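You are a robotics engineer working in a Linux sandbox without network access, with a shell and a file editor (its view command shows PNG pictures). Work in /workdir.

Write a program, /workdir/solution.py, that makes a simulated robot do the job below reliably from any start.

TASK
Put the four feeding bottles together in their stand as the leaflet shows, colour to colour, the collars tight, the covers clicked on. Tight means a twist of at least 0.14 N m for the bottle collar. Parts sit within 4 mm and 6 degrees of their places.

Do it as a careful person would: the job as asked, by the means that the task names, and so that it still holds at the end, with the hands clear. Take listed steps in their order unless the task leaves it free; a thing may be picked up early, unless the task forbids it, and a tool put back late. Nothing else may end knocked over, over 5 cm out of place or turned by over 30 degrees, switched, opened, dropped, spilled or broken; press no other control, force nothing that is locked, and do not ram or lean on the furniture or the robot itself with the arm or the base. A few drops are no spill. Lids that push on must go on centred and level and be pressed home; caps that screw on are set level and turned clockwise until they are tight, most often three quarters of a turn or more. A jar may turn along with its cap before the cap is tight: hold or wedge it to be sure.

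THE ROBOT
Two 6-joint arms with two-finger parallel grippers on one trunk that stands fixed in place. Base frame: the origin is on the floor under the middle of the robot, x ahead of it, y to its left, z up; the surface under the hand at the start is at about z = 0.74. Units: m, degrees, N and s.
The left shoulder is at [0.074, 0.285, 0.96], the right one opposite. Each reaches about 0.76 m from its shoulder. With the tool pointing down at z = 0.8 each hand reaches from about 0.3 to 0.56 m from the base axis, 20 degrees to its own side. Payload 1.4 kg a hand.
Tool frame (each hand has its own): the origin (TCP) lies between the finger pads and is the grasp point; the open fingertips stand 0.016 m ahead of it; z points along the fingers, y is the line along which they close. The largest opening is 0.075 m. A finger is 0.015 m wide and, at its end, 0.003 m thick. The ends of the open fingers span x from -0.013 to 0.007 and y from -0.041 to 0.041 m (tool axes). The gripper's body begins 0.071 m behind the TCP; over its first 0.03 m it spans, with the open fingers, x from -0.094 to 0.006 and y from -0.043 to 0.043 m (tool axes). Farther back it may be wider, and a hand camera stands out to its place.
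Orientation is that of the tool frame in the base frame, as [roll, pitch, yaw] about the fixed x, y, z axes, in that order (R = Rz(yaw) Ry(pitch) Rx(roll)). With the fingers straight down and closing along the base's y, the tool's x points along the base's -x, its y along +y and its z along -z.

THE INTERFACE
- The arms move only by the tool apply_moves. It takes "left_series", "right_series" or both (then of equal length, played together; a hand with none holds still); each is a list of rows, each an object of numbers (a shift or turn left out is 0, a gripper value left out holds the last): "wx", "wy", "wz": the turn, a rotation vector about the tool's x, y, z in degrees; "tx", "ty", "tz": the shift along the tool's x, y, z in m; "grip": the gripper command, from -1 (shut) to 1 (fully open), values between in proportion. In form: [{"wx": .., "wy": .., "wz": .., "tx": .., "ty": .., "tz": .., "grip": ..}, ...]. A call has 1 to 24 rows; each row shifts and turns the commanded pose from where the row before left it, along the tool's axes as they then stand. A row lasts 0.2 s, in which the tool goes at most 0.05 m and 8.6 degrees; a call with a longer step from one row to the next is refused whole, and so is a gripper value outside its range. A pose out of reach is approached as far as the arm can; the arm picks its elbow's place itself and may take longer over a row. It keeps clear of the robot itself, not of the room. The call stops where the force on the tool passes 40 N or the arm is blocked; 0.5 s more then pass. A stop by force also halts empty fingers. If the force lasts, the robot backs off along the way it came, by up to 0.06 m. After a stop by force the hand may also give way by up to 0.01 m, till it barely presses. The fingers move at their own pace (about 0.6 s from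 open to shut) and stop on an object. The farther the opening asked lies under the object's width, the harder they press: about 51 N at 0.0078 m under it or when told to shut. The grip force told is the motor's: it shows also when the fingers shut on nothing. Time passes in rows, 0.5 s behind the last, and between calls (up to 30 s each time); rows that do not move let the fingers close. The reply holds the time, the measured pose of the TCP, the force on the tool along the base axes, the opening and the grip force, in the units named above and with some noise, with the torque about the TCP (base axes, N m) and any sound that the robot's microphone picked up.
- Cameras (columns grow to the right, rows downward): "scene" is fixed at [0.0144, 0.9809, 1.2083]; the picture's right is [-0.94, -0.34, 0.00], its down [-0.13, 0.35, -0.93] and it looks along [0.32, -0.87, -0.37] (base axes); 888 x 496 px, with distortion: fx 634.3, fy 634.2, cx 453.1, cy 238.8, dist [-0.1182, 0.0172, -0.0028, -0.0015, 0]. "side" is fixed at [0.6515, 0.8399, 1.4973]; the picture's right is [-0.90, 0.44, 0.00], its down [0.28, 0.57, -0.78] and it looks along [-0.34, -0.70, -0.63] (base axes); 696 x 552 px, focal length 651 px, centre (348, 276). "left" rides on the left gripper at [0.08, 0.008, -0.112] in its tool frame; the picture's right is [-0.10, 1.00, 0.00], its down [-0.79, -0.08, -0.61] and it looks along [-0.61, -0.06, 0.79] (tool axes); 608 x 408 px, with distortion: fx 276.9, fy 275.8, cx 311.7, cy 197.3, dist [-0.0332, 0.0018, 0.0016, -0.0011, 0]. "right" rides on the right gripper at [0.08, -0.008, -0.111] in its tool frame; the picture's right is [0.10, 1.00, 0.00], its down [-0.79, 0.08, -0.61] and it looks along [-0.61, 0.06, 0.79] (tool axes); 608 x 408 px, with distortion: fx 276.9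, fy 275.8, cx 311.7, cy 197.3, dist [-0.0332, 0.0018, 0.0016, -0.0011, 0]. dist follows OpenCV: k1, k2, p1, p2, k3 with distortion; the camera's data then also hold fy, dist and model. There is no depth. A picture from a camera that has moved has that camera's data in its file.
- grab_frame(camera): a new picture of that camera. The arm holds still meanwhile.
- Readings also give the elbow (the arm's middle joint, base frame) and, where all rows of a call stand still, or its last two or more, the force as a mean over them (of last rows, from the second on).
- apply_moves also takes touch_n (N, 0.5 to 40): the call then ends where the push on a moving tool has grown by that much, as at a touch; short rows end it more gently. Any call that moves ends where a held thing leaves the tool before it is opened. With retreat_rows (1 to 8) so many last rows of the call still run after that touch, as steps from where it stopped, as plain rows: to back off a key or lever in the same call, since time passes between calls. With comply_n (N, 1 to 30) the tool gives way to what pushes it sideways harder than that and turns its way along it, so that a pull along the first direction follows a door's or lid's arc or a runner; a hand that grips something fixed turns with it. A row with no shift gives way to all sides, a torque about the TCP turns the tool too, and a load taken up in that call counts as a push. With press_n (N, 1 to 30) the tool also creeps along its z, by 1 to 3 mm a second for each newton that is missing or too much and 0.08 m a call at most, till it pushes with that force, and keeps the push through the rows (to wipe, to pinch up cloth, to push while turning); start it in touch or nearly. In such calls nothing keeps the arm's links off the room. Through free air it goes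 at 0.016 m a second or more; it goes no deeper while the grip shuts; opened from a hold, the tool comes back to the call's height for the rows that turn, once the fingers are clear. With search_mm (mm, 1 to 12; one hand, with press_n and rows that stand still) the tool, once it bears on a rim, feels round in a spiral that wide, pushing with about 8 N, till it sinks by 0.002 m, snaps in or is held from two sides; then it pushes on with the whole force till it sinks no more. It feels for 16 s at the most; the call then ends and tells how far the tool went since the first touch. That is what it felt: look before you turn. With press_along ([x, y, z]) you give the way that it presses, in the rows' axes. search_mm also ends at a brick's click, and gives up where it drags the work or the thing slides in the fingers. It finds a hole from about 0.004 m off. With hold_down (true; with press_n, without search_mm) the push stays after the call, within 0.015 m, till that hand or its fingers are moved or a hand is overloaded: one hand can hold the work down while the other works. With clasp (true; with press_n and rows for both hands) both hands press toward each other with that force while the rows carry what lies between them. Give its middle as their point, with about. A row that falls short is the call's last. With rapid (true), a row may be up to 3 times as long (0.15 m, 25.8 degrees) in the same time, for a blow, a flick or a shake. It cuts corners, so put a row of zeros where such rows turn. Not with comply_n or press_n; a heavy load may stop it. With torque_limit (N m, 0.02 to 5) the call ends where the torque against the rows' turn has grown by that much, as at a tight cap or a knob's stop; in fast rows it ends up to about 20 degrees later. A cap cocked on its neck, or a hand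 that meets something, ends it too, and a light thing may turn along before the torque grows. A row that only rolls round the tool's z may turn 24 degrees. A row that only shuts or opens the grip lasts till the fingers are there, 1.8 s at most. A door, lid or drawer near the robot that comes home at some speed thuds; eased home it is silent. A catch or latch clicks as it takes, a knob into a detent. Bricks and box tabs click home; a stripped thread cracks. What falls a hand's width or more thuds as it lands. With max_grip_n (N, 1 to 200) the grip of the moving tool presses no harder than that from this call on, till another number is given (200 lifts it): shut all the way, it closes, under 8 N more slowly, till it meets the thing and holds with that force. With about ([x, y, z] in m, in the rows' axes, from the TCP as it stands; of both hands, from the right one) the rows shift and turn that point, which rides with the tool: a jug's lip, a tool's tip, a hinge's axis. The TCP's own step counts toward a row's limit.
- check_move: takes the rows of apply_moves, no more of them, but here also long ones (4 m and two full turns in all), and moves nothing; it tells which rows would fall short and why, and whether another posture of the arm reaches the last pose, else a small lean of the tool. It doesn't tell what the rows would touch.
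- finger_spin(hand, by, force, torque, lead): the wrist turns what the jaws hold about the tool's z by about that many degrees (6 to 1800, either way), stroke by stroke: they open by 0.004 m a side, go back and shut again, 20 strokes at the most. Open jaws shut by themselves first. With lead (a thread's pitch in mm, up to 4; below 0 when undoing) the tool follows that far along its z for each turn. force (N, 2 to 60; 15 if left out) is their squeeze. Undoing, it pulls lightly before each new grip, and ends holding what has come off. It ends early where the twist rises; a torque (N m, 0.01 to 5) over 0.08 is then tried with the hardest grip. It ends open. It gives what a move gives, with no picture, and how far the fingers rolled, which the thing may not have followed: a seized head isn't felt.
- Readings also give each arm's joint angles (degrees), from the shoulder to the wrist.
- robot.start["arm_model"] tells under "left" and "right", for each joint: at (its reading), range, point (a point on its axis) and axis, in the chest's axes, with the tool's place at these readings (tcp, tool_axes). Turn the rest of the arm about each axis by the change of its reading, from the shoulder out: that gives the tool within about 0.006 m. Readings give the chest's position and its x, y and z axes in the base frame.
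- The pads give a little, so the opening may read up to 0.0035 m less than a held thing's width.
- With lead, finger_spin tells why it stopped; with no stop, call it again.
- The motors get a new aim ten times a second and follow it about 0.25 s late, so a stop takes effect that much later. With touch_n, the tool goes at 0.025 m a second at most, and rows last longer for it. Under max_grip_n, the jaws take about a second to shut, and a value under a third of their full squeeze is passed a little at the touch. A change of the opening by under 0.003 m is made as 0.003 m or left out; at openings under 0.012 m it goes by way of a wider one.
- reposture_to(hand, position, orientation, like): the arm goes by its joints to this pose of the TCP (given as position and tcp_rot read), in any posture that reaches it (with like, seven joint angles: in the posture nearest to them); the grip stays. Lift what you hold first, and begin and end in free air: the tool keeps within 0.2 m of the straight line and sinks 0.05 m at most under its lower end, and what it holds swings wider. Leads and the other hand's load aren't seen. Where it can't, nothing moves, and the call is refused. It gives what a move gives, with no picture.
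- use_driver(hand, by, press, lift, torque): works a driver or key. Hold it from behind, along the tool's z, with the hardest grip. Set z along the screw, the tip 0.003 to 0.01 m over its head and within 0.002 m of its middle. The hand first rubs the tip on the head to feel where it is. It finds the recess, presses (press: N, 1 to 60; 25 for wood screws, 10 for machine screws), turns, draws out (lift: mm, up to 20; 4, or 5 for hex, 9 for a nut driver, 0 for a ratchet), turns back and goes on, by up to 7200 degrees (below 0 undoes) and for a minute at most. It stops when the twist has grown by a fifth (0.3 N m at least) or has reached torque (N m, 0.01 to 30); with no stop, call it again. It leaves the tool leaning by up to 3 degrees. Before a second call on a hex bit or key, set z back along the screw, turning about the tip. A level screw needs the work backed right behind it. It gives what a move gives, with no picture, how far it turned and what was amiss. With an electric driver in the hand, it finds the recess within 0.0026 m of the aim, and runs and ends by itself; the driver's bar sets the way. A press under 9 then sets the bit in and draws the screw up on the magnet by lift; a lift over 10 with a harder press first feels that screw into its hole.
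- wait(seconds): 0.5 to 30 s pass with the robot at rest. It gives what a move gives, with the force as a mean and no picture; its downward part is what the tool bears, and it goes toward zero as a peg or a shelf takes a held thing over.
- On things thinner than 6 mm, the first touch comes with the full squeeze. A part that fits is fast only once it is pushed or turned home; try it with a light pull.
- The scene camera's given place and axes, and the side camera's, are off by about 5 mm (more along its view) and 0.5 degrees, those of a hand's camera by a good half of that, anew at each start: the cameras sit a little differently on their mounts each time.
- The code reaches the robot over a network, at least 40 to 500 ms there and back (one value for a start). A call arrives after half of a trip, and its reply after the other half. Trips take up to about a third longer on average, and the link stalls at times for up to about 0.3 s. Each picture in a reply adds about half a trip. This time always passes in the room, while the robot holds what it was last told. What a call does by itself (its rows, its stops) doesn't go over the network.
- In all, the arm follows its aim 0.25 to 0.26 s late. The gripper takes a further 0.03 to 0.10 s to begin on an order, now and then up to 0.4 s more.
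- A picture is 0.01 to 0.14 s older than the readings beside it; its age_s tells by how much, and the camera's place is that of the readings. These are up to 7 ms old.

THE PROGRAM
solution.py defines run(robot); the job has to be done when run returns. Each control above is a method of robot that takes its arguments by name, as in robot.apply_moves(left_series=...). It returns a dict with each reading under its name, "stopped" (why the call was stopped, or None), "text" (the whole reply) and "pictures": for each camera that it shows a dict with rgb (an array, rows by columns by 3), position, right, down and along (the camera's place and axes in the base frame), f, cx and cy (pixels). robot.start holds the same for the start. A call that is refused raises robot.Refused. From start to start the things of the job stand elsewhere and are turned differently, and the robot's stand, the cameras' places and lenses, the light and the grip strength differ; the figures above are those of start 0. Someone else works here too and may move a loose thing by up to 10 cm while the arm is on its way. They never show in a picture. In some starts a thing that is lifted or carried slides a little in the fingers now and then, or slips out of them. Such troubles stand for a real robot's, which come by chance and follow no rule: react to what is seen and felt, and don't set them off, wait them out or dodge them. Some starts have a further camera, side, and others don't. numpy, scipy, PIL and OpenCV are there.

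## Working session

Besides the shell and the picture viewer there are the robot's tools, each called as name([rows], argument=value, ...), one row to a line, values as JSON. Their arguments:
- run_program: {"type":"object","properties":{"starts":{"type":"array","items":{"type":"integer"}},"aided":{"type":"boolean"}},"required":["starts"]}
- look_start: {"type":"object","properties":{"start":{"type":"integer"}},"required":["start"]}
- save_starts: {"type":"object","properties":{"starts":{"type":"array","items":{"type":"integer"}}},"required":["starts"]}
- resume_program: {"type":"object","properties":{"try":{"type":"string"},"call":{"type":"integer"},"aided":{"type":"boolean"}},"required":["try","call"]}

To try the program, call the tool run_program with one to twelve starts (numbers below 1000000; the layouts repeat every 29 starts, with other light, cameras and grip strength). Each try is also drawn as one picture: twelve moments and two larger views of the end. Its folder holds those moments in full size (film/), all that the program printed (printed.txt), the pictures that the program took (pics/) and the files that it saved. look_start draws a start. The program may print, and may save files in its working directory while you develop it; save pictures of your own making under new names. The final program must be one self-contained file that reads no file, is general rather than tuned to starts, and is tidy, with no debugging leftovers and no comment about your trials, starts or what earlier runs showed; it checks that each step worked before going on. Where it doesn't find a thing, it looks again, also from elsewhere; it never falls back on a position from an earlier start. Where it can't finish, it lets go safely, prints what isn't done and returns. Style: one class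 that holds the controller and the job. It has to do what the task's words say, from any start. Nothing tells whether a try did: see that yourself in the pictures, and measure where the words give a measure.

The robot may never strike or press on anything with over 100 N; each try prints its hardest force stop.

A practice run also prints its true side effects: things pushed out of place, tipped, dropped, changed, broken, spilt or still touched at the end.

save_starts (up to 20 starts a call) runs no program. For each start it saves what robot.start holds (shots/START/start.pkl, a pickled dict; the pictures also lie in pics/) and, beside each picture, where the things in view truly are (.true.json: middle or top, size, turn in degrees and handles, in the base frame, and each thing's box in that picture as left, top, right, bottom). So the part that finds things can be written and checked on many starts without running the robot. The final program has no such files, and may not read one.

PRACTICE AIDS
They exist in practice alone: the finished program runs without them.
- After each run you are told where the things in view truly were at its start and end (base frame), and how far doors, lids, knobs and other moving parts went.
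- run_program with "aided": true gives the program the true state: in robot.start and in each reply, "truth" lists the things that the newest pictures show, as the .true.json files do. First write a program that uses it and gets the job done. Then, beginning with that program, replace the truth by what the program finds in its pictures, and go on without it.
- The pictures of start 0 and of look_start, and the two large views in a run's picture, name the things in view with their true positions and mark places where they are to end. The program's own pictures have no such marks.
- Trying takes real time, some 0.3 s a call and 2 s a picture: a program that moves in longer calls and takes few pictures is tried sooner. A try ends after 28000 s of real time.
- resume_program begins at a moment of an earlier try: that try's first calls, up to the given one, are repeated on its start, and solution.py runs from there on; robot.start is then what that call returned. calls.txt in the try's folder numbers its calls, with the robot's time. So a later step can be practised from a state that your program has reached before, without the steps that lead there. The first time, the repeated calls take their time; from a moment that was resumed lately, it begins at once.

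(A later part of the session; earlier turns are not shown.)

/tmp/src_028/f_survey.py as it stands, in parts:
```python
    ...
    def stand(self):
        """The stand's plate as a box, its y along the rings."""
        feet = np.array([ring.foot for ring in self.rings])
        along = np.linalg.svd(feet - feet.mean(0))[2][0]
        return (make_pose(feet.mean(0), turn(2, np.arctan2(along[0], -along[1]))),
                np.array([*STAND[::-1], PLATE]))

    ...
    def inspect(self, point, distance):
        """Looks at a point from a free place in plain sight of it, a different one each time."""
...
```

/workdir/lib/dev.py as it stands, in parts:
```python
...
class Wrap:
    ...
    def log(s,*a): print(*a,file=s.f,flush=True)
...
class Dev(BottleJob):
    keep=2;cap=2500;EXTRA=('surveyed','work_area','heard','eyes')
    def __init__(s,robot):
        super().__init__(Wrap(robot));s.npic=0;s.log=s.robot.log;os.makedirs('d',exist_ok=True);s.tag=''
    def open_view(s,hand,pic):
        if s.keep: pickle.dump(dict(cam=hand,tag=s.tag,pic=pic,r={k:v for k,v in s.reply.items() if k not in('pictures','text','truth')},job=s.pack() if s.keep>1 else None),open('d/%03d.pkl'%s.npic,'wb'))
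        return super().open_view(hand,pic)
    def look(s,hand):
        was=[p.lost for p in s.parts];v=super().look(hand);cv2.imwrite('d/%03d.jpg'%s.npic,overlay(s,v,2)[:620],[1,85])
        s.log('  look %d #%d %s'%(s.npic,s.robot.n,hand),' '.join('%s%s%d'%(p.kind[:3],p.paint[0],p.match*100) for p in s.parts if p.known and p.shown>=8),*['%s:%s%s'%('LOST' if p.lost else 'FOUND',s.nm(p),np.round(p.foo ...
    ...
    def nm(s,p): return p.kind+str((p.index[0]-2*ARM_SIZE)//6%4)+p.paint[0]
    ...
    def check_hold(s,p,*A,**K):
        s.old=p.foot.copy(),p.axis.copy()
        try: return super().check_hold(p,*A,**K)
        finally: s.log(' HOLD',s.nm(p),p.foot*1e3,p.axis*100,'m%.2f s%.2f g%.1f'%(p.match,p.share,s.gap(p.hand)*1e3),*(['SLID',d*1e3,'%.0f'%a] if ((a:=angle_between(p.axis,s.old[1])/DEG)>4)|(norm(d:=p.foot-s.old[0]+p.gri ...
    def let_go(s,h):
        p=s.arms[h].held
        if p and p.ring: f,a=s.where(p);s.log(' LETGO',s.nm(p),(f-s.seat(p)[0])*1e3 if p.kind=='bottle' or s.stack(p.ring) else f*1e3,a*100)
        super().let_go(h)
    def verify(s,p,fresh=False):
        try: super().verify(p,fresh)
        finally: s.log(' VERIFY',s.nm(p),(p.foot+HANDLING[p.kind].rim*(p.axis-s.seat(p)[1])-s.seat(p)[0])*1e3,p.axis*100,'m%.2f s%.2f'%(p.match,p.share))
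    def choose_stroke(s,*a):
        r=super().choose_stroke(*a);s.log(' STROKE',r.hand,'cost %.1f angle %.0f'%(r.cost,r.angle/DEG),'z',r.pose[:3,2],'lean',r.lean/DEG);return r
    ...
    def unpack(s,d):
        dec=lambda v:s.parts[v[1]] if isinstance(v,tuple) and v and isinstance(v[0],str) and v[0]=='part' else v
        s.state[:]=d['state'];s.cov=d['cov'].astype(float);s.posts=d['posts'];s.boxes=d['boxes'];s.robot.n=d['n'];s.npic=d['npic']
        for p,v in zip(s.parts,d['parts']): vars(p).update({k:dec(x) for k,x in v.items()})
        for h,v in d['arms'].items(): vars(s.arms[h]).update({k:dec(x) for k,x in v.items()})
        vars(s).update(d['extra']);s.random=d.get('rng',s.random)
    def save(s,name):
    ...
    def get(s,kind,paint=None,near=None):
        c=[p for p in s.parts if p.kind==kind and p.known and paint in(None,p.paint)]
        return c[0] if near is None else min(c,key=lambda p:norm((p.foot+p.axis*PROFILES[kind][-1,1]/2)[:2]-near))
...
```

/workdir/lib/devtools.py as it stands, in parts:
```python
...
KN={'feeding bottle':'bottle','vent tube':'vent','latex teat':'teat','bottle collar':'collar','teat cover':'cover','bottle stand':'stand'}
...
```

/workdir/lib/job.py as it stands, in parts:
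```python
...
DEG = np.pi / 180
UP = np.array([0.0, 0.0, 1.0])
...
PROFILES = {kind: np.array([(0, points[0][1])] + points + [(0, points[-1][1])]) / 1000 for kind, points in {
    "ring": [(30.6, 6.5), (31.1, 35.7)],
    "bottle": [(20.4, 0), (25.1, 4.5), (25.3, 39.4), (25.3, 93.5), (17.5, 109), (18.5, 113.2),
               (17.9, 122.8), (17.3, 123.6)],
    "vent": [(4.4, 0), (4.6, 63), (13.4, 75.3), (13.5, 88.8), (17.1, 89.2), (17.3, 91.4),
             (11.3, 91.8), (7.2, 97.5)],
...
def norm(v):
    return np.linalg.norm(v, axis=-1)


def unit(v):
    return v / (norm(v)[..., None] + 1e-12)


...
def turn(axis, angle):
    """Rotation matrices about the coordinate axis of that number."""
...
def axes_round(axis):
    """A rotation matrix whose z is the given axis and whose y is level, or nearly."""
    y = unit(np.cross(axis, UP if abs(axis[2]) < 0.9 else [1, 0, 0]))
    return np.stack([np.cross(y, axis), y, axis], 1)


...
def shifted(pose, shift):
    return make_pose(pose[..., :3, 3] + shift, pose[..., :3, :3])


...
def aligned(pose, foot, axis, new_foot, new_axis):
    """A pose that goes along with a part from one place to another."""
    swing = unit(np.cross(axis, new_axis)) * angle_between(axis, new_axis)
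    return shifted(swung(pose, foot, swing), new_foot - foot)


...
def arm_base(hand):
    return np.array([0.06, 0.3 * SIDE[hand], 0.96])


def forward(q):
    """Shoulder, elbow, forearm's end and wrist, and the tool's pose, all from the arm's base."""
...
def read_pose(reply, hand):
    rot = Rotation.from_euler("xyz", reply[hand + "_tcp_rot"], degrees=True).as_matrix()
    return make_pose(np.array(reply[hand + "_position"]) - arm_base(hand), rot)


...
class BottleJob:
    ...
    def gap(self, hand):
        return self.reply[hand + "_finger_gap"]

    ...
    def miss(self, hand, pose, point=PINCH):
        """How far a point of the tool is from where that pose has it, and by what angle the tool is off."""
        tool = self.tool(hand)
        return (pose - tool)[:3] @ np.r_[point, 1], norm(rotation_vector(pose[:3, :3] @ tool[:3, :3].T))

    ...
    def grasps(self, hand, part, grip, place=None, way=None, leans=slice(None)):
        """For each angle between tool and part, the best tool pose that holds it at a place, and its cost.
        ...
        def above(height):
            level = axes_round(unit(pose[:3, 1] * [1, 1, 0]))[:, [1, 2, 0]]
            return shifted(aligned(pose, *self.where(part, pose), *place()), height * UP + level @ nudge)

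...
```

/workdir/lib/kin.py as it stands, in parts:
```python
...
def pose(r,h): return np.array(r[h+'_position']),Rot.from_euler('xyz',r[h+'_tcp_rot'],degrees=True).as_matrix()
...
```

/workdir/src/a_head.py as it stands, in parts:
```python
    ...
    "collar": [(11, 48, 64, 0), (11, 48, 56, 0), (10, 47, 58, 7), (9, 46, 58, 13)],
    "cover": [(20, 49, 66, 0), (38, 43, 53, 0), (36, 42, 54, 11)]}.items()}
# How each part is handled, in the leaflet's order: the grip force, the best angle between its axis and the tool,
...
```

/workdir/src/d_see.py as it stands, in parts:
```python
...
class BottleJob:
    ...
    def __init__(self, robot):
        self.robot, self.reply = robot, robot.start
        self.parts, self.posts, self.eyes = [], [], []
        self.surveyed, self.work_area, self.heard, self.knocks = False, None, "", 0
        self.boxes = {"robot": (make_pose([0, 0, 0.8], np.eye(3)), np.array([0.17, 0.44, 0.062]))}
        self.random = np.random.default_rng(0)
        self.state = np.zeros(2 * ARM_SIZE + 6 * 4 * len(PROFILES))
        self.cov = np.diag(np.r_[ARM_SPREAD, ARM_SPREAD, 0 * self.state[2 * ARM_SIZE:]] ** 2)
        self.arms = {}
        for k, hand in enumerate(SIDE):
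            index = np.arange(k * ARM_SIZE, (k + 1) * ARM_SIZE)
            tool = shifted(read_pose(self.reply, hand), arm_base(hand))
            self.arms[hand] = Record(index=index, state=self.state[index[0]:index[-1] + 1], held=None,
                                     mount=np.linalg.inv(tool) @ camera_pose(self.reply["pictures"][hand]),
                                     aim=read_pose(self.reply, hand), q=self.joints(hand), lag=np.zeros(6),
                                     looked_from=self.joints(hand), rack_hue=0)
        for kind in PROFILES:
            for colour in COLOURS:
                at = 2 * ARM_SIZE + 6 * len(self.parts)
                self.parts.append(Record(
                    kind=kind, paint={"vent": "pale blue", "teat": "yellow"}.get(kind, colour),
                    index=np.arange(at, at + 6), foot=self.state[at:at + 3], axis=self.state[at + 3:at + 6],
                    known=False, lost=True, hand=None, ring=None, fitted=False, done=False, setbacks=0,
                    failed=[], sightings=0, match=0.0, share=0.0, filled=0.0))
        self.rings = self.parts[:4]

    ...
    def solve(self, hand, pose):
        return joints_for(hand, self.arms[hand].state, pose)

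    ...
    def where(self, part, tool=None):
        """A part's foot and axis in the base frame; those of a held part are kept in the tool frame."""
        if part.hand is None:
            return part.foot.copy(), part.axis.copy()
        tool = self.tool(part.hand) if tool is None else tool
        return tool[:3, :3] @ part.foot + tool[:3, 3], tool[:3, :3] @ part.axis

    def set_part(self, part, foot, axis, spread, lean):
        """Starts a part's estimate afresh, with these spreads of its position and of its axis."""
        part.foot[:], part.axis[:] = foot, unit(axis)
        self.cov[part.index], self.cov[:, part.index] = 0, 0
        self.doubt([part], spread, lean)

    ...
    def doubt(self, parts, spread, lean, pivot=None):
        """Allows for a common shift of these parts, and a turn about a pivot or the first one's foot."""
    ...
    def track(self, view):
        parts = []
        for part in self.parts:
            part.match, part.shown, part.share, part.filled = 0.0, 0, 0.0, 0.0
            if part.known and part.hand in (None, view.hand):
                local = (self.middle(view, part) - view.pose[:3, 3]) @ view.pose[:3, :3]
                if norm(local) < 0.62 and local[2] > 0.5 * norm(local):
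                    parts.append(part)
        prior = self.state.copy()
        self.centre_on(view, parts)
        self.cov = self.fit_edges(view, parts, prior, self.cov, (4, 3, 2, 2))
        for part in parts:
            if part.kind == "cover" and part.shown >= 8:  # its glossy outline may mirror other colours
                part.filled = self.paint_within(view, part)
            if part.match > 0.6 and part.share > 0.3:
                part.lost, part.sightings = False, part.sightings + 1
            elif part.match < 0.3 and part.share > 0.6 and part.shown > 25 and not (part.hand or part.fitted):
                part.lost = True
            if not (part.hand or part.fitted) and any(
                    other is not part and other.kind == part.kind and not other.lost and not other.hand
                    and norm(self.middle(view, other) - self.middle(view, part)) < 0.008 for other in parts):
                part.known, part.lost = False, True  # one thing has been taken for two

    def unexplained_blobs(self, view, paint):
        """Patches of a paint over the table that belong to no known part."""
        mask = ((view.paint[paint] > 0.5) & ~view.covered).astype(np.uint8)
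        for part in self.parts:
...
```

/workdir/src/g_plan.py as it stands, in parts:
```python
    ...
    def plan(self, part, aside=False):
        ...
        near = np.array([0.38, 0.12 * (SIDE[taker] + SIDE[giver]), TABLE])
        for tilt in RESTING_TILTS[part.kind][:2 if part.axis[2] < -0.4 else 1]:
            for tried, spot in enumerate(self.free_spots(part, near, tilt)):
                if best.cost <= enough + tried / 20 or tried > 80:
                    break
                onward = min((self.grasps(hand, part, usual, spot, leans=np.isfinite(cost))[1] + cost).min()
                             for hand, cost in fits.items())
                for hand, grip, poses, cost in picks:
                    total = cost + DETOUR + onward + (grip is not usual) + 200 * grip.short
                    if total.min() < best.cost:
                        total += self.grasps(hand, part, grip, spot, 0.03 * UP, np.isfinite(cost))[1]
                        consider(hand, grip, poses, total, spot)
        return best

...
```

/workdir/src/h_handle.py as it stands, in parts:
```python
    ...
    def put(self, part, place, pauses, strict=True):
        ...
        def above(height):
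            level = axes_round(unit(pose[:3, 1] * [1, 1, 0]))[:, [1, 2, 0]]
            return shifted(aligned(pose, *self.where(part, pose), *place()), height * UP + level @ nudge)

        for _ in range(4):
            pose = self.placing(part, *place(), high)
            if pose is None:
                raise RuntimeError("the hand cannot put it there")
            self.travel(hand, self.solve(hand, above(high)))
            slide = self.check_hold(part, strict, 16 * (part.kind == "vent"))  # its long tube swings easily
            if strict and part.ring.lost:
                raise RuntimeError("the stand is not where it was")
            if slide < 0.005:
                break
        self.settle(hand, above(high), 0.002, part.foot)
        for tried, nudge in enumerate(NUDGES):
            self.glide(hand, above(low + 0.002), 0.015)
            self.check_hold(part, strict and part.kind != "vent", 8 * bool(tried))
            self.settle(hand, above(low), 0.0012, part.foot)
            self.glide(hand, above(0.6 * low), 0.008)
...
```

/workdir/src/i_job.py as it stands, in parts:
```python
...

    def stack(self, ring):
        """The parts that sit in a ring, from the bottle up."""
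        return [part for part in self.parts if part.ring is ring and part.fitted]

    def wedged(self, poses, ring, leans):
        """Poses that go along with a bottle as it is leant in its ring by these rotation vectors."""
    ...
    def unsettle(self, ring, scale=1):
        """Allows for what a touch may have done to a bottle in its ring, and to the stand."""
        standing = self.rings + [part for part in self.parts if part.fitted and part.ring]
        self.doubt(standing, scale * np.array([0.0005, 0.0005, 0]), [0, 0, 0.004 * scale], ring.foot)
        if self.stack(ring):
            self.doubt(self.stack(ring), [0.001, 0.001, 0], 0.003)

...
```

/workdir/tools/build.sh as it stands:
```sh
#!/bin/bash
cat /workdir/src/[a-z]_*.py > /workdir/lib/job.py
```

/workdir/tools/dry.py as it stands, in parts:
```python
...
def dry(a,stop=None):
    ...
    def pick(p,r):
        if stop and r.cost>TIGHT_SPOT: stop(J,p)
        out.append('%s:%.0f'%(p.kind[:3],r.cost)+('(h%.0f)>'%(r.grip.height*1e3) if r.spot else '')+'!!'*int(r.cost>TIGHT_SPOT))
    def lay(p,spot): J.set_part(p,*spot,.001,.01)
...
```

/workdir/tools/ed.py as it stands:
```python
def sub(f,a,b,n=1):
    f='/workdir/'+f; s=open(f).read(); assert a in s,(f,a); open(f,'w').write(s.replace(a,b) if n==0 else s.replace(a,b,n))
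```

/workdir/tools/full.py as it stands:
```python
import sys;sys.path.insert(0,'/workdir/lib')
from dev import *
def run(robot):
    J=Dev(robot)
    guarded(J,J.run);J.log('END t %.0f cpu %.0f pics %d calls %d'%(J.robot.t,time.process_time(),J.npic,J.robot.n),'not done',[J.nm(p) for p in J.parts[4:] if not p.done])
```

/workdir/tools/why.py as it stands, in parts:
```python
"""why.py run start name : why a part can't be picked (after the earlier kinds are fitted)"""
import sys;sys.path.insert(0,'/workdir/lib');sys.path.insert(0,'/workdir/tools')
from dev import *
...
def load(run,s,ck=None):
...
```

```bash
cd /workdir && cat > /tmp/e3.py <<'EOF'
import sys;sys.path.insert(0,'/workdir/tools')
from ed import sub
sub('src/h_handle.py','''            level = axes_round(unit(pose[:3, 1] * [1, 1, 0]))[:, [1, 2, 0]]
            return shifted(aligned(pose, *self.where(part, pose), *place()), height * UP + level @ nudge)
''','''            aside = turn(2, np.arctan2(-pose[0, 1], pose[1, 1])) @ nudge
            return shifted(aligned(pose, *self.where(part, pose), *place()), height * UP + aside)
''')
sub('src/h_handle.py','''            if strict and part.ring.lost:
''','''            if strict and self.stand_lost:
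''')
sub('src/d_see.py','''self.surveyed, self.work_area, self.heard, self.knocks = False, None, "", 0''','''self.surveyed, self.stand_lost, self.work_area, self.heard, self.knocks = False, False, None, "", 0''')
sub('src/d_see.py','''part.shown > 25 and not (part.hand or part.fitted):
                part.lost = True
''','''part.shown > 25:
                part.lost |= not (part.hand or self.in_stand(part))
''')
sub('src/d_see.py','''                part.known, part.lost = False, True  # one thing has been taken for two
''','''                part.known, part.lost = False, True  # one thing has been taken for two
        matches = [part.match for part in parts if self.in_stand(part) and part.share > 0.4 and part.shown > 25]
        if len(matches) > 1:
            self.stand_lost = np.median(matches) < (0.6 if self.stand_lost else 0.25)
''')
sub('src/d_see.py','''    def set_part(self''','''    def in_stand(self, part):
        return part.fitted or self.surveyed and part.kind == "ring"

    def stack(self, ring):
        """The parts that sit in a ring, from the bottle up."""
        return [part for part in self.parts if part.ring is ring and part.fitted]

    def set_part(self''')
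sub('src/i_job.py','''    def stack(self, ring):
        """The parts that sit in a ring, from the bottle up."""
        return [part for part in self.parts if part.ring is ring and part.fitted]

''','')
sub('src/i_job.py','''        standing = self.rings + [part for part in self.parts if part.fitted and part.ring]
        self.doubt(standing, scale''','''        self.doubt([*filter(self.in_stand, self.parts)], scale''')
s=open('/workdir/src/f_survey.py').read()
s+='''
    def find_stand(self):
        """Looks for the stand, with all that sits in it, if it has been moved. Returns whether its place is known."""
        for tried in range(10):
            if not self.stand_lost:
                break
            state, cov, middle = self.state.copy(), self.cov.copy(), self.stand()[0][:3, 3]
            self.doubt([*filter(self.in_stand, self.parts)], [0.04, 0.04, 0], [0, 0, 0.12], middle)
            for ring in self.rings:
                self.doubt([ring, *self.stack(ring)], [0.002, 0.002, 0], 0)
            self.inspect(middle + 0.05 * UP, 0.36 + 0.02 * (tried % 4))
            if self.stand_lost:
                self.state[:], self.cov = state, cov
        return not self.stand_lost
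'''
open('/workdir/src/f_survey.py','w').write(s)
sub('lib/dev.py',"EXTRA=('surveyed','work_area','heard','eyes')","EXTRA=('surveyed','work_area','heard','eyes','stand_lost','knocks')")
EOF
python3 /tmp/e3.py && tools/build.sh && cat tools/why.py | head -30; cat tools/why2.py; ls runs | sed 's/_start.*//' | uniq -c | tr '\n' ' '; ls runs/02[2-6]* -d | tr '\n' ' '
```

```text
"""why.py run start name : why a part can't be picked (after the earlier kinds are fitted)"""
import sys;sys.path.insert(0,'/workdir/lib');sys.path.insert(0,'/workdir/tools')
from dev import *
os.chdir('/tmp')
def load(run,s,ck=None):
    class Rb: start=pickle.load(open('/workdir/shots/%d/start.pkl'%(s%29),'rb'));Refused=KeyError
    J=Dev(Rb());J.keep=0;J.log=lambda *a:None
    f=f'/workdir/runs/{run}_start{s}/ck_{ck}.pkl' if ck else sorted(glob.glob(f'/workdir/runs/{run}_start{s}/ck_*.pkl'),key=os.path.getmtime)[0]
    J.unpack(pickle.load(open(f,'rb')));J.surveyed=True
    if J.work_area is None: feet=np.array([p.foot for p in J.parts if p.known]);J.work_area=feet.min(0)+.04,feet.max(0)
    if J.parts[4].ring is None or not ck:
        J.share_out()
        for p in J.parts: p.setbacks=0
    return J
def limiter(J,hand,q,gap,skip=()):
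    c,r=J.balls(hand,q[None],gap);c=c[0];R={'table':c[:,2]-TABLE+.003}
    for n,(kind,foot,axis) in [(J.nm(p),(p.kind,p.foot,p.axis)) for p in J.parts if p.known and not any(p is o for o in skip)]+[('post%d'%i,p) for i,p in enumerate(J.posts)]:
        o=c-foot;al=o@axis;out=norm(o-al[:,None]*axis)
        R[n]=np.min([outside_by(np.stack([out-ra,np.maximum(s-al,al-e)],-1)) for ra,s,e in HULLS[kind]],0)
    for n,b in {**J.boxes,'stand':J.stand()}.items(): R[n]=from_box(c,*b)
    n=min(R,key=lambda n:(R[n]-r).min());return n,(R[n]-r).argmin()
def why(J,hand,poses,ways,gap,skip=()):
    P=poses.reshape(-1,4,4);W=np.broadcast_to(ways,poses.shape[:-2]+(3,)).reshape(-1,3);ok=P[:,2,2]<.2;P=P[ok];W=W[ok]
    q=J.solve(hand,shifted(P[:,None],np.array([[0],[.2],[.55],[1]])*W[:,None]));m=np.minimum(q-JOINT_LOW,JOINT_HIGH-q)
    m0=m[:,0].min(1);mm=m.min((1,2));i=mm.argmax()
    o='  %s at-grip ok %d, with way %d (best margin %.0f joint %d)'%(hand,(m0>1.5*DEG).sum(),(mm>1.5*DEG).sum(),mm[i]/DEG,m[i].min(0).argmin())
    ok=mm>1.5*DEG
    if ok.any():
        room=np.array([J.clearance(hand,q[ok,k],parked(other_hand(hand)),gap,skip=skip) for k in range(4)]);i=room.min(0).argmax();k=room[:,i].argmin()
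        o+=' best room %.1f at stage %d %s z %s'%(room[k,i]*1e3,k,limiter(J,hand,q[ok][i,k],gap,skip),P[ok][i,:3,2])
import sys;sys.path.insert(0,'/workdir/tools')
from dry import *
from why import whypart
print(dry(sys.argv[1],whypart))
      1 003       3 004       1 005      10 006       1 007       1 008       1 009       1 010       1 011       1 012       1 013       1 014       1 015       1 016       1 017       1 018       1 019       1 020       1 021       1 022      10 023       2 024      12 025       3 026       7 027      10 028 runs/022_start0 runs/023_start0 runs/023_start1 runs/023_start12 runs/023_start22 runs/023_start25 runs/023_start26 runs/023_start5 runs/023_start6 runs/023_start7 runs/023_start8 runs/024_start0 runs/024_start22 runs/025_start10 runs/025_start11 runs/025_start13 runs/025_start14 runs/025_start15 runs/025_start16 runs/025_start17 runs/025_start18 runs/025_start2 runs/025_start3 runs/025_start4 runs/025_start9 runs/026_start11 runs/026_start17 runs/026_start4 
```

```bash
cd /workdir && cat > /tmp/far.py <<'EOF'
import sys;sys.path.insert(0,'/workdir/tools')
from why import *
J=load('028',37)
for p in J.parts:
    d=min(norm((p.foot-arm_base(h))[:2]) for h in SIDE)
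    if d>0.62: print(J.nm(p),p.foot,'%.3f'%d)
p=[p for p in J.parts if J.nm(p)=='cover2y'][0]
for g in [(20,49,66,0),(38,43,53,0),(36,42,54,11),(46,38,50,3),(46,38,50,0),(44,38,50,6),(42,40,52,6),(48,34,46,0),(48,34,46,4)]:
    grip=Record(**dict(zip(("height","width","opening","short"),np.divide(g,1000))))
    P,c=J.grasps('right',p,grip)
    i=c.argmin();print(g,'%.1f'%c[i],'lean %.0f'%(LEANS[i]/DEG),P[i][:3,2],J.solve('right',P[i])/DEG,[(round(l/DEG),round(x,1)) for l,x in zip(LEANS,c) if np.isfinite(x)])
print(J.arms['right'].state[:12])
EOF
python3 /tmp/far.py; grep -n -A14 "PLAN.*cover2y" runs/028_start37/log.txt | head -40 | cut -c1-200
```

```text
teat2y [ 0.73 -0.05  0.74] 0.716
collar0p [ 0.7  -0.17  0.74] 0.651
collar1b [0.69 0.04 0.74] 0.683
cover2y [ 0.79 -0.34  0.74] 0.736
(20, 49, 66, 0) inf lean -180 [-0.  0.  1.] [  -2.41  124.32   13.51 -134.64    0.99   -0.2 ] []
(38, 43, 53, 0) inf lean -180 [-0.  0.  1.] [  -2.41  123.24   13.51 -133.57    0.99   -0.19] []
(36, 42, 54, 11) 4.3 lean 63 [ 0.89  0.   -0.46] [-2.95 83.46 32.86  3.44 -2.17 -4.22] [(65, np.float64(25.9)), (63, np.float64(4.3))]
(46, 38, 50, 3) 5.8 lean 65 [ 0.91  0.   -0.42] [-2.94 84.11 32.13  1.   -2.22 -4.09] [(65, np.float64(5.8)), (68, np.float64(26.6))]
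(46, 38, 50, 0) 8.2 lean 65 [ 0.91  0.   -0.42] [-2.92 86.31 27.88  3.05 -2.2  -4.08] [(65, np.float64(8.2)), (68, np.float64(28.8))]
(44, 38, 50, 6) 4.8 lean 65 [ 0.91  0.   -0.42] [-2.95 82.59 35.46 -0.8  -2.23 -4.1 ] [(65, np.float64(4.8)), (68, np.float64(27.1))]
(42, 40, 52, 6) 4.4 lean 65 [ 0.91  0.   -0.42] [-2.95 82.88 35.33 -0.96 -2.23 -4.09] [(65, np.float64(4.4))]
(48, 34, 46, 0) 47.2 lean 68 [ 0.92  0.   -0.38] [-2.95 83.29 35.81 -4.36 -2.28 -3.96] [(65, np.float64(49.8)), (68, np.float64(47.2))]
(48, 34, 46, 4) 25.2 lean 68 [ 0.92  0.   -0.38] [-2.97 81.22 39.78 -6.25 -2.29 -3.97] [(65, np.float64(26.3)), (68, np.float64(25.2))]
[-0.   -0.    0.   -0.   -0.02 -0.   -0.    0.01 -0.   -0.06 -0.01  0.05]
1524: PLAN 10.4 cover2y right h36 z [ 0.89  0.   -0.46] lean 62 (array([ 0.42, -0.02,  0.74]), array([0., 0., 1.])) cpu 4.3
1525-  #1251 2226.7 right_series=1 max_grip_n=200 [0.5067, -0.0806, 0.9687] [-176.6, 28.5, 168.8] F[0.6, 0.2, 0.2] T[-0.02, -0.03, -0.03] g54.4/0
1526-  #1252 2230.1 right_series=12 [0.7507, -0.3371, 0.839] [-175.1, 60.1, -174.8] F[-2.4, -0.2, 0.9] T[-0.01, 0.09, 0.03] g54.4/0
1527-  look 235 #1253 right covy86
1528-  #1254 2232.5 right_series=4 [0.7595, -0.3344, 0.8043] [-175.2, 59.4, -174.8] F[-4.1, 0.1, 1.6] T[0.01, 0.04, 0.01] g54.4/0
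1529-  #1255 2233.7 right_series=1 [0.7616, -0.3342, 0.801] [-175.3, 60.0, -175.0] F[-11.7, -0.3, 2.3] T[0.02, -0.02, 0.02] g54.4/0
1530-  look 236 #1256 right covy62
1531-  #1257 2235.7 right_series=2 [0.7727, -0.3325, 0.7817] [-175.1, 59.6, -174.8] F[-1.8, -0.6, 0.7] T[-0.02, 0.04, 0.04] g54.4/0
1532-  #1258 2236.9 right_series=1 [0.7751, -0.3326, 0.78] [-175.2, 59.9, -174.9] F[2.8, -0.5, 0.6] T[-0.02, 0.07, 0.0] g54.4/0
1533-  #1259 2238.0 right_series=1 [0.7728, -0.3323, 0.776] [-175.9, 59.8, -175.6] F[9.5, -0.5, -3.1] T[-0.04, 0.11, 0.01] g54.4/0
1534-  #1260 2242.4 right_series=1 max_grip_n=10 [0.7734, -0.3314, 0.7769] [-175.8, 60.0, -175.4] F[-0.2, -0.2, 0.1] T[0.02, 0.01, 0.01] g0.0/35
1535-TROUBLE cover2y RuntimeError('the fingers have missed it') ['bring', 'pick']
1536-  #1261 2243.9 wait seconds=0.5 [0.2212, 0.5174, 1.0207] [179.8, 10.0, -124.9] F[1.0, 0.7, -0.1] T[-0.01, 0.02, -0.01] g59.4/0 [0.7734, -0.3314, 0.7769] [-175.8, 60.0, -175.4] F[-0.8, -0.6, 0.1] 
1537-  #1262 2245.2 wait seconds=0.5 [0.2212, 0.5174, 1.0207] [179.8, 10.0, -124.9] F[0.1, 0.0, -0.5] T[0.05, 0.01, 0.01] g59.4/0 [0.7734, -0.3314, 0.777] [-175.8, 60.0, -175.4] F[-1.3, -0.7, -0.4] T[
1538-  #1263 2246.6 right_series=1 max_grip_n=200 [0.7731, -0.3312, 0.7769] [-175.8, 60.0, -175.4] F[0.6, -0.5, -0.1] T[-0.02, 0.03, 0.01] g14.0/0
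```

```bash
cd /workdir && python3 - <<'EOF'
import sys;sys.path.insert(0,'/workdir/tools')
from ed import sub
sub('src/a_head.py','(36, 42, 54, 11)]','(42, 40, 52, 6), (44, 38, 50, 9)]')
sub('tools/dry.py',"('(h%.0f)>'%(r.grip.height*1e3) if r.spot else '')","('(h%.0f%s)>'%(r.grip.height*1e3,'s%.0f'%(r.grip.short*1e3) if r.grip.short else '') if r.spot else '')")
sub('lib/dev.py',"        vars(s).update(d['extra'])","        for p in s.parts: p.failed=list(p.failed)\n        vars(s).update(d['extra'])")
EOF
tools/build.sh; time timeout 570 python3 tools/dry.py 028_start35 028_start37 028_start41 028_start31 028_start40 028_start51 028_start30 028_start55 028_start50 028_start53 2>&1 | cut -c1-900
```

```text
028_start35 cpu 60 bot:2 bot:2 bot:2 bot:2 ven:4 ven:4 ven:4 ven:4 tea:3 tea:3 tea:5 tea:3 col:3 [l13/70/11N] [l15/60/10N] col:3 [r11/90/11N] [r14/50/13ND] col:3 [l9/100/11N] [l8/70/15N] col:7(h11)> col:3 [l10/100/11N] [l10/40/15N] cov:5(h20)> cov:3 {l30/0.14/8} cov:6 {l33/0.14/9} cov:3 {r45/0.14/10} cov:3 {l40/0.14/12} 
028_start37 cpu 131 ven:11(h90)> col:33(h10s7)>!! bot:1 bot:2 bot:2 bot:2 ven:4 ven:4 ven:7(h90)> ven:4 ven:6 tea:2 tea:2 tea:3 tea:10(h32s5)> tea:2 col:3 [r8/130/11N] [r7/70/15N] col:3 [r10/110/11N] [l9/60/15N] col:3 [l8/110/11N] [l7/70/15N] col:8(h11)> col:3 [l7/130/11N] [l6/70/15N] cov:6 {l23/0.00/7} cov:3 {l25/0.14/7} cov:2 {r25/0.14/7} cov:11(h44s9)> cov:3 {l33/0.14/8} 
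028_start41 cpu 80 bot:2 bot:2 bot:3 bot:2 ven:4 ven:4 ven:6(h90)> ven:4 ven:4 tea:3 tea:3 tea:2 tea:3 col:3 [r9/100/11N] [r9/50/15N] col:3 [r8/120/11N] [r7/70/15N] col:3 [l8/130/11N] [l7/70/15N] col:3 [l9/110/11N] [l8/70/15N] cov:3 {r28/0.14/7} cov:3 {r33/0.14/8} cov:5 {l23/0.14/7} cov:3 {l28/0.14/8} 
028_start31 cpu 96 ven:7(h90)> bot:1 bot:1 bot:2 bot:2 ven:4 ven:4 ven:4 ven:4 tea:2 tea:3 tea:3 tea:3 col:3 [l5/210/11N] [l6/70/15N] col:3 [r7/140/11N] [r7/70/15N] col:3 [l6/190/11N] [l6/70/15N] col:3 [l8/130/11N] [l7/70/15N] cov:2 {l23/0.14/8} cov:3 {l10/0.00/6} cov:2 {r23/0.14/7} cov:3 {l15/0.00/7} 
028_start40 cpu 97 ven:5(h90)> ven:6(h90)> ven:7(h90)> bot:2 bot:2 bot:2 bot:2 ven:4 ven:4 ven:5 ven:6 tea:2 tea:2 tea:3 tea:2 col:3 [l6/190/11N] [l6/70/15N] col:3 [l8/130/11N] [l7/70/15N] col:2 [r6/190/11N] [r6/70/15N] col:4 [r5/210/11N] [r6/70/15N] cov:3 {l15/0.00/7} cov:2 {r15/0.00/7} cov:3 {l23/0.14/7} cov:2 {r13/0.00/6} 
028_start51 cpu 119 bot:1 bot:2 bot:2 bot:1 ven:5 ven:5 ven:5 ven:26!! tea:2 tea:3 tea:3 tea:3 col:3 [l5/210/11N] [l6/70/15N] col:3 [r7/130/11N] [r6/70/15N] col:3 [l5/200/11N] [l6/70/15N] col:3 [r6/210/11N] [r6/70/15N] cov:2 {r15/0.00/6} cov:2 {r20/0.07/7} cov:3 {l13/0.00/7} cov:3 {l10/0.00/6} 
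028_start30 cpu 117 bot:2 bot:2 bot:2 bot:2 ven:4 ven:5 ven:10(h80s7)> ven:4 ven:12(h80s7)> ven:4 tea:2 tea:3 tea:2 tea:3 col:3 [r7/160/11N] [r6/70/15N] col:2 [r5/200/11N] [r6/70/15N] col:3 [l6/210/11N] [l6/70/15N] col:3 [r5/210/11N] [r6/70/15N] cov:2 {r10/0.00/6} cov:3 {l15/0.00/6} cov:2 {r18/0.07/7} cov:2 {r10/0.00/6} 
028_start55 cpu 66 bot:2 bot:2 bot:1 bot:2 ven:4 ven:4 ven:9(h58)> ven:5 ven:4 tea:2 tea:3 tea:2 tea:3 col:3 [r7/150/11N] [r7/70/15ND] col:3 [r7/130/11N] [r7/70/15ND] col:3 [r7/150/11N] [r6/70/15ND] col:3 [l5/210/11N] [l6/70/15ND] cov:2 {r20/0.07/7} cov:3 {r23/0.14/7} cov:3 {r20/0.14/7} cov:3 {l15/0.00/6} 
028_start50 cpu 113 bot:2 bot:2 bot:2 bot:2 ven:4 ven:7(h90)> ven:4 ven:7(h90)> ven:4 ven:9(h80)> ven:4 tea:2 tea:2 tea:2 tea:3 col:6(h11)> col:2 [l5/210/11N] [l6/70/15N] col:3 [l7/140/11N] [l6/70/15N] col:3 [r8/130/11N] [r7/70/15N] col:4 [l6/210/11N] [l6/70/15N] cov:2 {r25/0.14/7} cov:3 {l13/0.00/6} cov:3 {l20/0.00/7} cov:3 {l15/0.00/6} 
028_start53 cpu 111 bot:1 bot:1 bot:2 bot:2 ven:4 ven:4 ven:6 ven:7(h90)> ven:4 tea:3 tea:3 tea:3 tea:3 col:6(h11)> col:2 [l5/200/11N] [l6/70/15N] col:3 [l6/210/11N] [l6/70/15N] col:3 [l5/210/11N] [l6/70/15N] col:3 [r7/150/11N] [r6/70/15N] cov:2 {l10/0.00/6} cov:2 {r18/0.07/7} cov:3 {l15/0.00/7} cov:3 {l8/0.00/6} 
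real	8m48.613s
user	15m56.995s
sys	0m35.476s
```

```bash
cd /workdir && sed -i 's/+ 200 \* grip.short/+ (grip.short \/ 0.005) ** 2/' src/g_plan.py && tools/build.sh && cat lib/devtools.py | head -60; python3 -c "
import json
t=json.load(open('/workdir/shots/0/pics/000_side.true.json')) if __import__('os').path.exists('/workdir/shots/0/pics/000_side.true.json') else None
print(t[:3] if isinstance(t,list) else t)" | cut -c1-900; ls shots/0 shots/0/pics
```

```text
import os
os.environ.setdefault('OPENBLAS_NUM_THREADS','1')
from job import *
import pickle,json,glob
cv2.setNumThreads(1)
np.set_printoptions(suppress=True,linewidth=200,precision=2)
KN={'feeding bottle':'bottle','vent tube':'vent','latex teat':'teat','bottle collar':'collar','teat cover':'cover','bottle stand':'stand'}
def things(s):
    T={}
    for f in sorted(glob.glob(f'/workdir/shots/{s%29}/pics/*.true.json')):
        for t in json.load(open(f))['things']: T[(t['name'],tuple(t['centre']))]=t
    return list(T.values())
def overlay(J,view,k=1.5):
    im=cv2.resize(np.clip(view.rgb,0,255).astype(np.uint8)[...,::-1],None,fx=k,fy=k,interpolation=cv2.INTER_CUBIC)
    cs,_=cv2.findContours(view.covered.astype(np.uint8),cv2.RETR_EXTERNAL,cv2.CHAIN_APPROX_SIMPLE)
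    cv2.polylines(im,[(c*k).astype(np.int32) for c in cs],True,(120,120,0),1)
    for p in J.parts:
        if p.known and not p.lost and p.hand in(None,view.hand):
            l,sh=J.visible_outline(view,p)
            col=(0,255,0) if p.match>.6 else (0,0,255)
            for u in l.pixels: cv2.circle(im,tuple(np.round((u+.5)*k-.5).astype(int)),1 if k>1.6 else 0,col,-1)
            if len(l.pixels)>4: cv2.putText(im,'%s%d'%(p.kind[:3],p.match*100),tuple((l.pixels.mean(0)*k).astype(int)-[18,0]),0,.4,(255,255,255),1)
    return im
def compare(J,T):
    """estimated centres against the truth, after a rigid fit in the plane"""
    A=[];B=[];names=[];miss=[]
    for t in T:
        k=KN.get(t['name'])
        c=[p for p in J.parts if p.kind==k and p.known]
        if not c: continue
        m=[p.foot+p.axis*PROFILES[k][-1,1]/2 for p in c];i=np.argmin(norm(np.array(m)-t['centre']))
        if norm(m[i]-t['centre'])>.035: miss.append(k);continue
        A.append(m[i]);B.append(t['centre']);names.append(k)
    A=np.array(A);B=np.array(B);a=(A-A.mean(0))[:,:2]@[1,1j];b=(B-B.mean(0))[:,:2]@[1,1j];r=(b*a.conj()).sum();r/=abs(r)
    e=np.abs(a*r-b)*1e3
    return 'shift %s turn %.2f err %s'%((B.mean(0)-A.mean(0))*1e3,np.angle(r)/DEG,' '.join('%s%.1f'%(n[0],v) for n,v in zip(names,e)))+' miss %s'%miss
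def armtext(J,h):
    s=J.arms[h].state;sd=np.sqrt(np.diag(J.cov))[J.arms[h].index]
    return '%s base %s %s off %s give %s mount %s %s sd mount %s off %s'%(h,s[0:3]*1e3,s[3:6]/DEG,s[OFFSET]/DEG,s[GIVE],s[MOUNT_SHIFT]*1e3,s[MOUNT_TURN]/DEG,sd[MOUNT_SHIFT]*1e3,sd[OFFSET]/DEG)
{'time_s': 0.0, 'things': [{'name': 'bottle stand', 'centre': [0.485, 0.007, 0.758], 'size': [0.36, 0.088, 0.036], 'yaw': 92.0, 'tilt': 0, 'foot_top_z': [0.74, 0.776], 'box': [168, 247, 287, 396]}, {'name': 'feeding bottle', 'centre': [0.377, 0.393, 0.802], 'size': [0.05, 0.05, 0.124], 'yaw': 113.0, 'tilt': 0, 'foot_top_z': [0.74, 0.864], 'box': [367, 397, 408, 481]}, {'name': 'vent tube', 'centre': [0.35, 0.144, 0.751], 'size': [0.034, 0.034, 0.098], 'yaw': 105.0, 'tilt': 82, 'foot_top_z': [0.724, 0.778], 'box': [299, 327, 351, 358]}, {'name': 'latex teat', 'centre': [0.261, -0.043, 0.76], 'size': [0.034, 0.033, 0.04], 'yaw': -26.0, 'tilt': 0, 'foot_top_z': [0.74, 0.78], 'box': [320, 248, 338, 271]}, {'name': 'feeding bottle', 'centre': [0.267, 0.358, 0.802], 'size': [0.05, 0.05, 0.124], 'yaw': 8.0, 'tilt': 0, 'foot_top_z': [0.74, 0.864], 'box': [424, 352, 466, 433]}, {'name': 'vent tub
shots/0:
pics
start.pkl

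shots/0/pics:
000_left.json
000_left.png
000_left.true.json
000_right.json
000_right.png
000_right.true.json
000_scene.json
000_scene.png
000_scene.true.json
000_side.json
000_side.png
000_side.true.json
```

```bash
cd /workdir && python3 - <<'EOF'
import sys;sys.path.insert(0,'/workdir/tools')
from ed import sub
sub('lib/dev.py',"""        finally: s.log(' HOLD',s.nm(p),p.foot*1e3,p.axis*100,'m%.2f s%.2f g%.1f'%(p.match,p.share,s.gap(p.hand)*1e3),""","""        finally: s.log(' HOLD',s.nm(p),p.foot*1e3,p.axis*100,'m%.2f s%.2f g%.1f'%(p.match,p.share,s.gap(p.hand)*1e3),s.err(p),""")
sub('lib/dev.py',"""    def let_go(s,h):""","""    def true_of(s,p):
        f,a=s.where(p);m=f+a*PROFILES[p.kind][-1,1]/2;c=[t for t in s.robot.truth or [] if KN.get(t['name'])==p.kind and norm(t['centre']-m)<.03]
        return (np.array(c[0]['centre'])-m,c[0]['tilt'],np.arccos(a[2])/DEG) if c else None
    def err(s,p):
        a=s.true_of(p)
        if not a: return ''
        o='TILT %.0f/%.0f'%a[1:]
        for q in (s.stack(p.ring) if p.ring else [])[::-1]:
            if b:=s.true_of(q): return o+' ERR %s %s'%(q.kind,((a[0]-b[0])*1e3).round(1))
        return o
    def go(s,h,path):
        try: super().go(h,path)
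        finally:
            if (d:=norm((forward(path[-1])[1]-read_pose(s.reply,h))[:3,3]))>.015: s.log('  GOMISS %.0f'%(d*1e3))
    def feel_down(s,p,above,press):
        r=super().feel_down(p,above,press);s.log(' DOWN',s.nm(p),'%.1f'%(r*1e3),s.miss(p.hand,above(0),p.foot)[0]*1e3);return r
    def find_stand(s):
        if s.stand_lost: s.log(' STANDLOST')
        return super().find_stand()
    def let_go(s,h):""")
sub('lib/dev.py',"""p.axis*100,'m%.2f s%.2f'%(p.match,p.share))
    def choose""","""p.axis*100,'m%.2f s%.2f f%.2f'%(p.match,p.share,p.filled),s.err(p)[:12])
    def choose""")
sub('lib/dev.py','cap=2500','cap=3000')
EOF
python3 -m pyflakes lib/job.py 2>&1 | head; sed -n '/def put/,/def let_go/p' src/h_handle.py; cp tools/full.py solution.py
```

```text
python3.13: No module named pyflakes
    def put(self, part, place, pauses, strict=True):
        """Sets the held part down where place() says, and lets go. It is checked at two heights on the way."""
        hand, how, (high, low), nudge = part.hand, HANDLING[part.kind], pauses, NUDGES[0]

        def above(height):
            aside = turn(2, np.arctan2(-pose[0, 1], pose[1, 1])) @ nudge
            return shifted(aligned(pose, *self.where(part, pose), *place()), height * UP + aside)

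        for _ in range(4):
            pose = self.placing(part, *place(), high)
            if pose is None:
                raise RuntimeError("the hand cannot put it there")
            self.travel(hand, self.solve(hand, above(high)))
            slide = self.check_hold(part, strict, 16 * (part.kind == "vent"))  # its long tube swings easily
            if strict and self.stand_lost:
                raise RuntimeError("the stand is not where it was")
            if slide < 0.005:
                break
        self.settle(hand, above(high), 0.002, part.foot)
        for tried, nudge in enumerate(NUDGES):
            self.glide(hand, above(low + 0.002), 0.015)
            self.check_hold(part, strict and part.kind != "vent", 8 * bool(tried))
            self.settle(hand, above(low), 0.0012, part.foot)
            self.glide(hand, above(0.6 * low), 0.008)
            if self.feel_down(part, above, how.press * strict) < how.proud or not strict:
                break
            self.ease(hand)
        else:
            raise RuntimeError("it does not go down on its place")
        if part.kind == "teat":  # it goes over the vent's knob only as it gets round again
            self.set_gap(hand, self.gap(hand) + 0.0065, how.force)
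            self.bear(hand, above(-0.002), part.foot, [0])
        else:
            self.ease(hand)
        self.let_go(hand)

    def feel_down(self, part, above, press):
        """Lowers the held part till it stays put under that push. Returns how high over its place it is."""
        def height():
            return -self.miss(part.hand, above(0), part.foot)[0][2]

        force, floor = 0, 0.003 if part.kind == "teat" else -0.003
        for _ in range(14):
            before = height()
            self.bear(part.hand, above(max(before - 0.005, floor - 0.003)), part.foot, [force])
            if self.gap(part.hand) < 0.003:
                raise RuntimeError("it has slipped out of the fingers")
            stuck, caught = before - height() < 0.0018, height() > HANDLING[part.kind].proud
            if height() < floor or stuck and force >= (min(press, 1.5) if caught else press):
                break
            force = force + 1.5 if stuck else max(force - 1.5, 0)
        return height()

    def let_go(self, hand):
```

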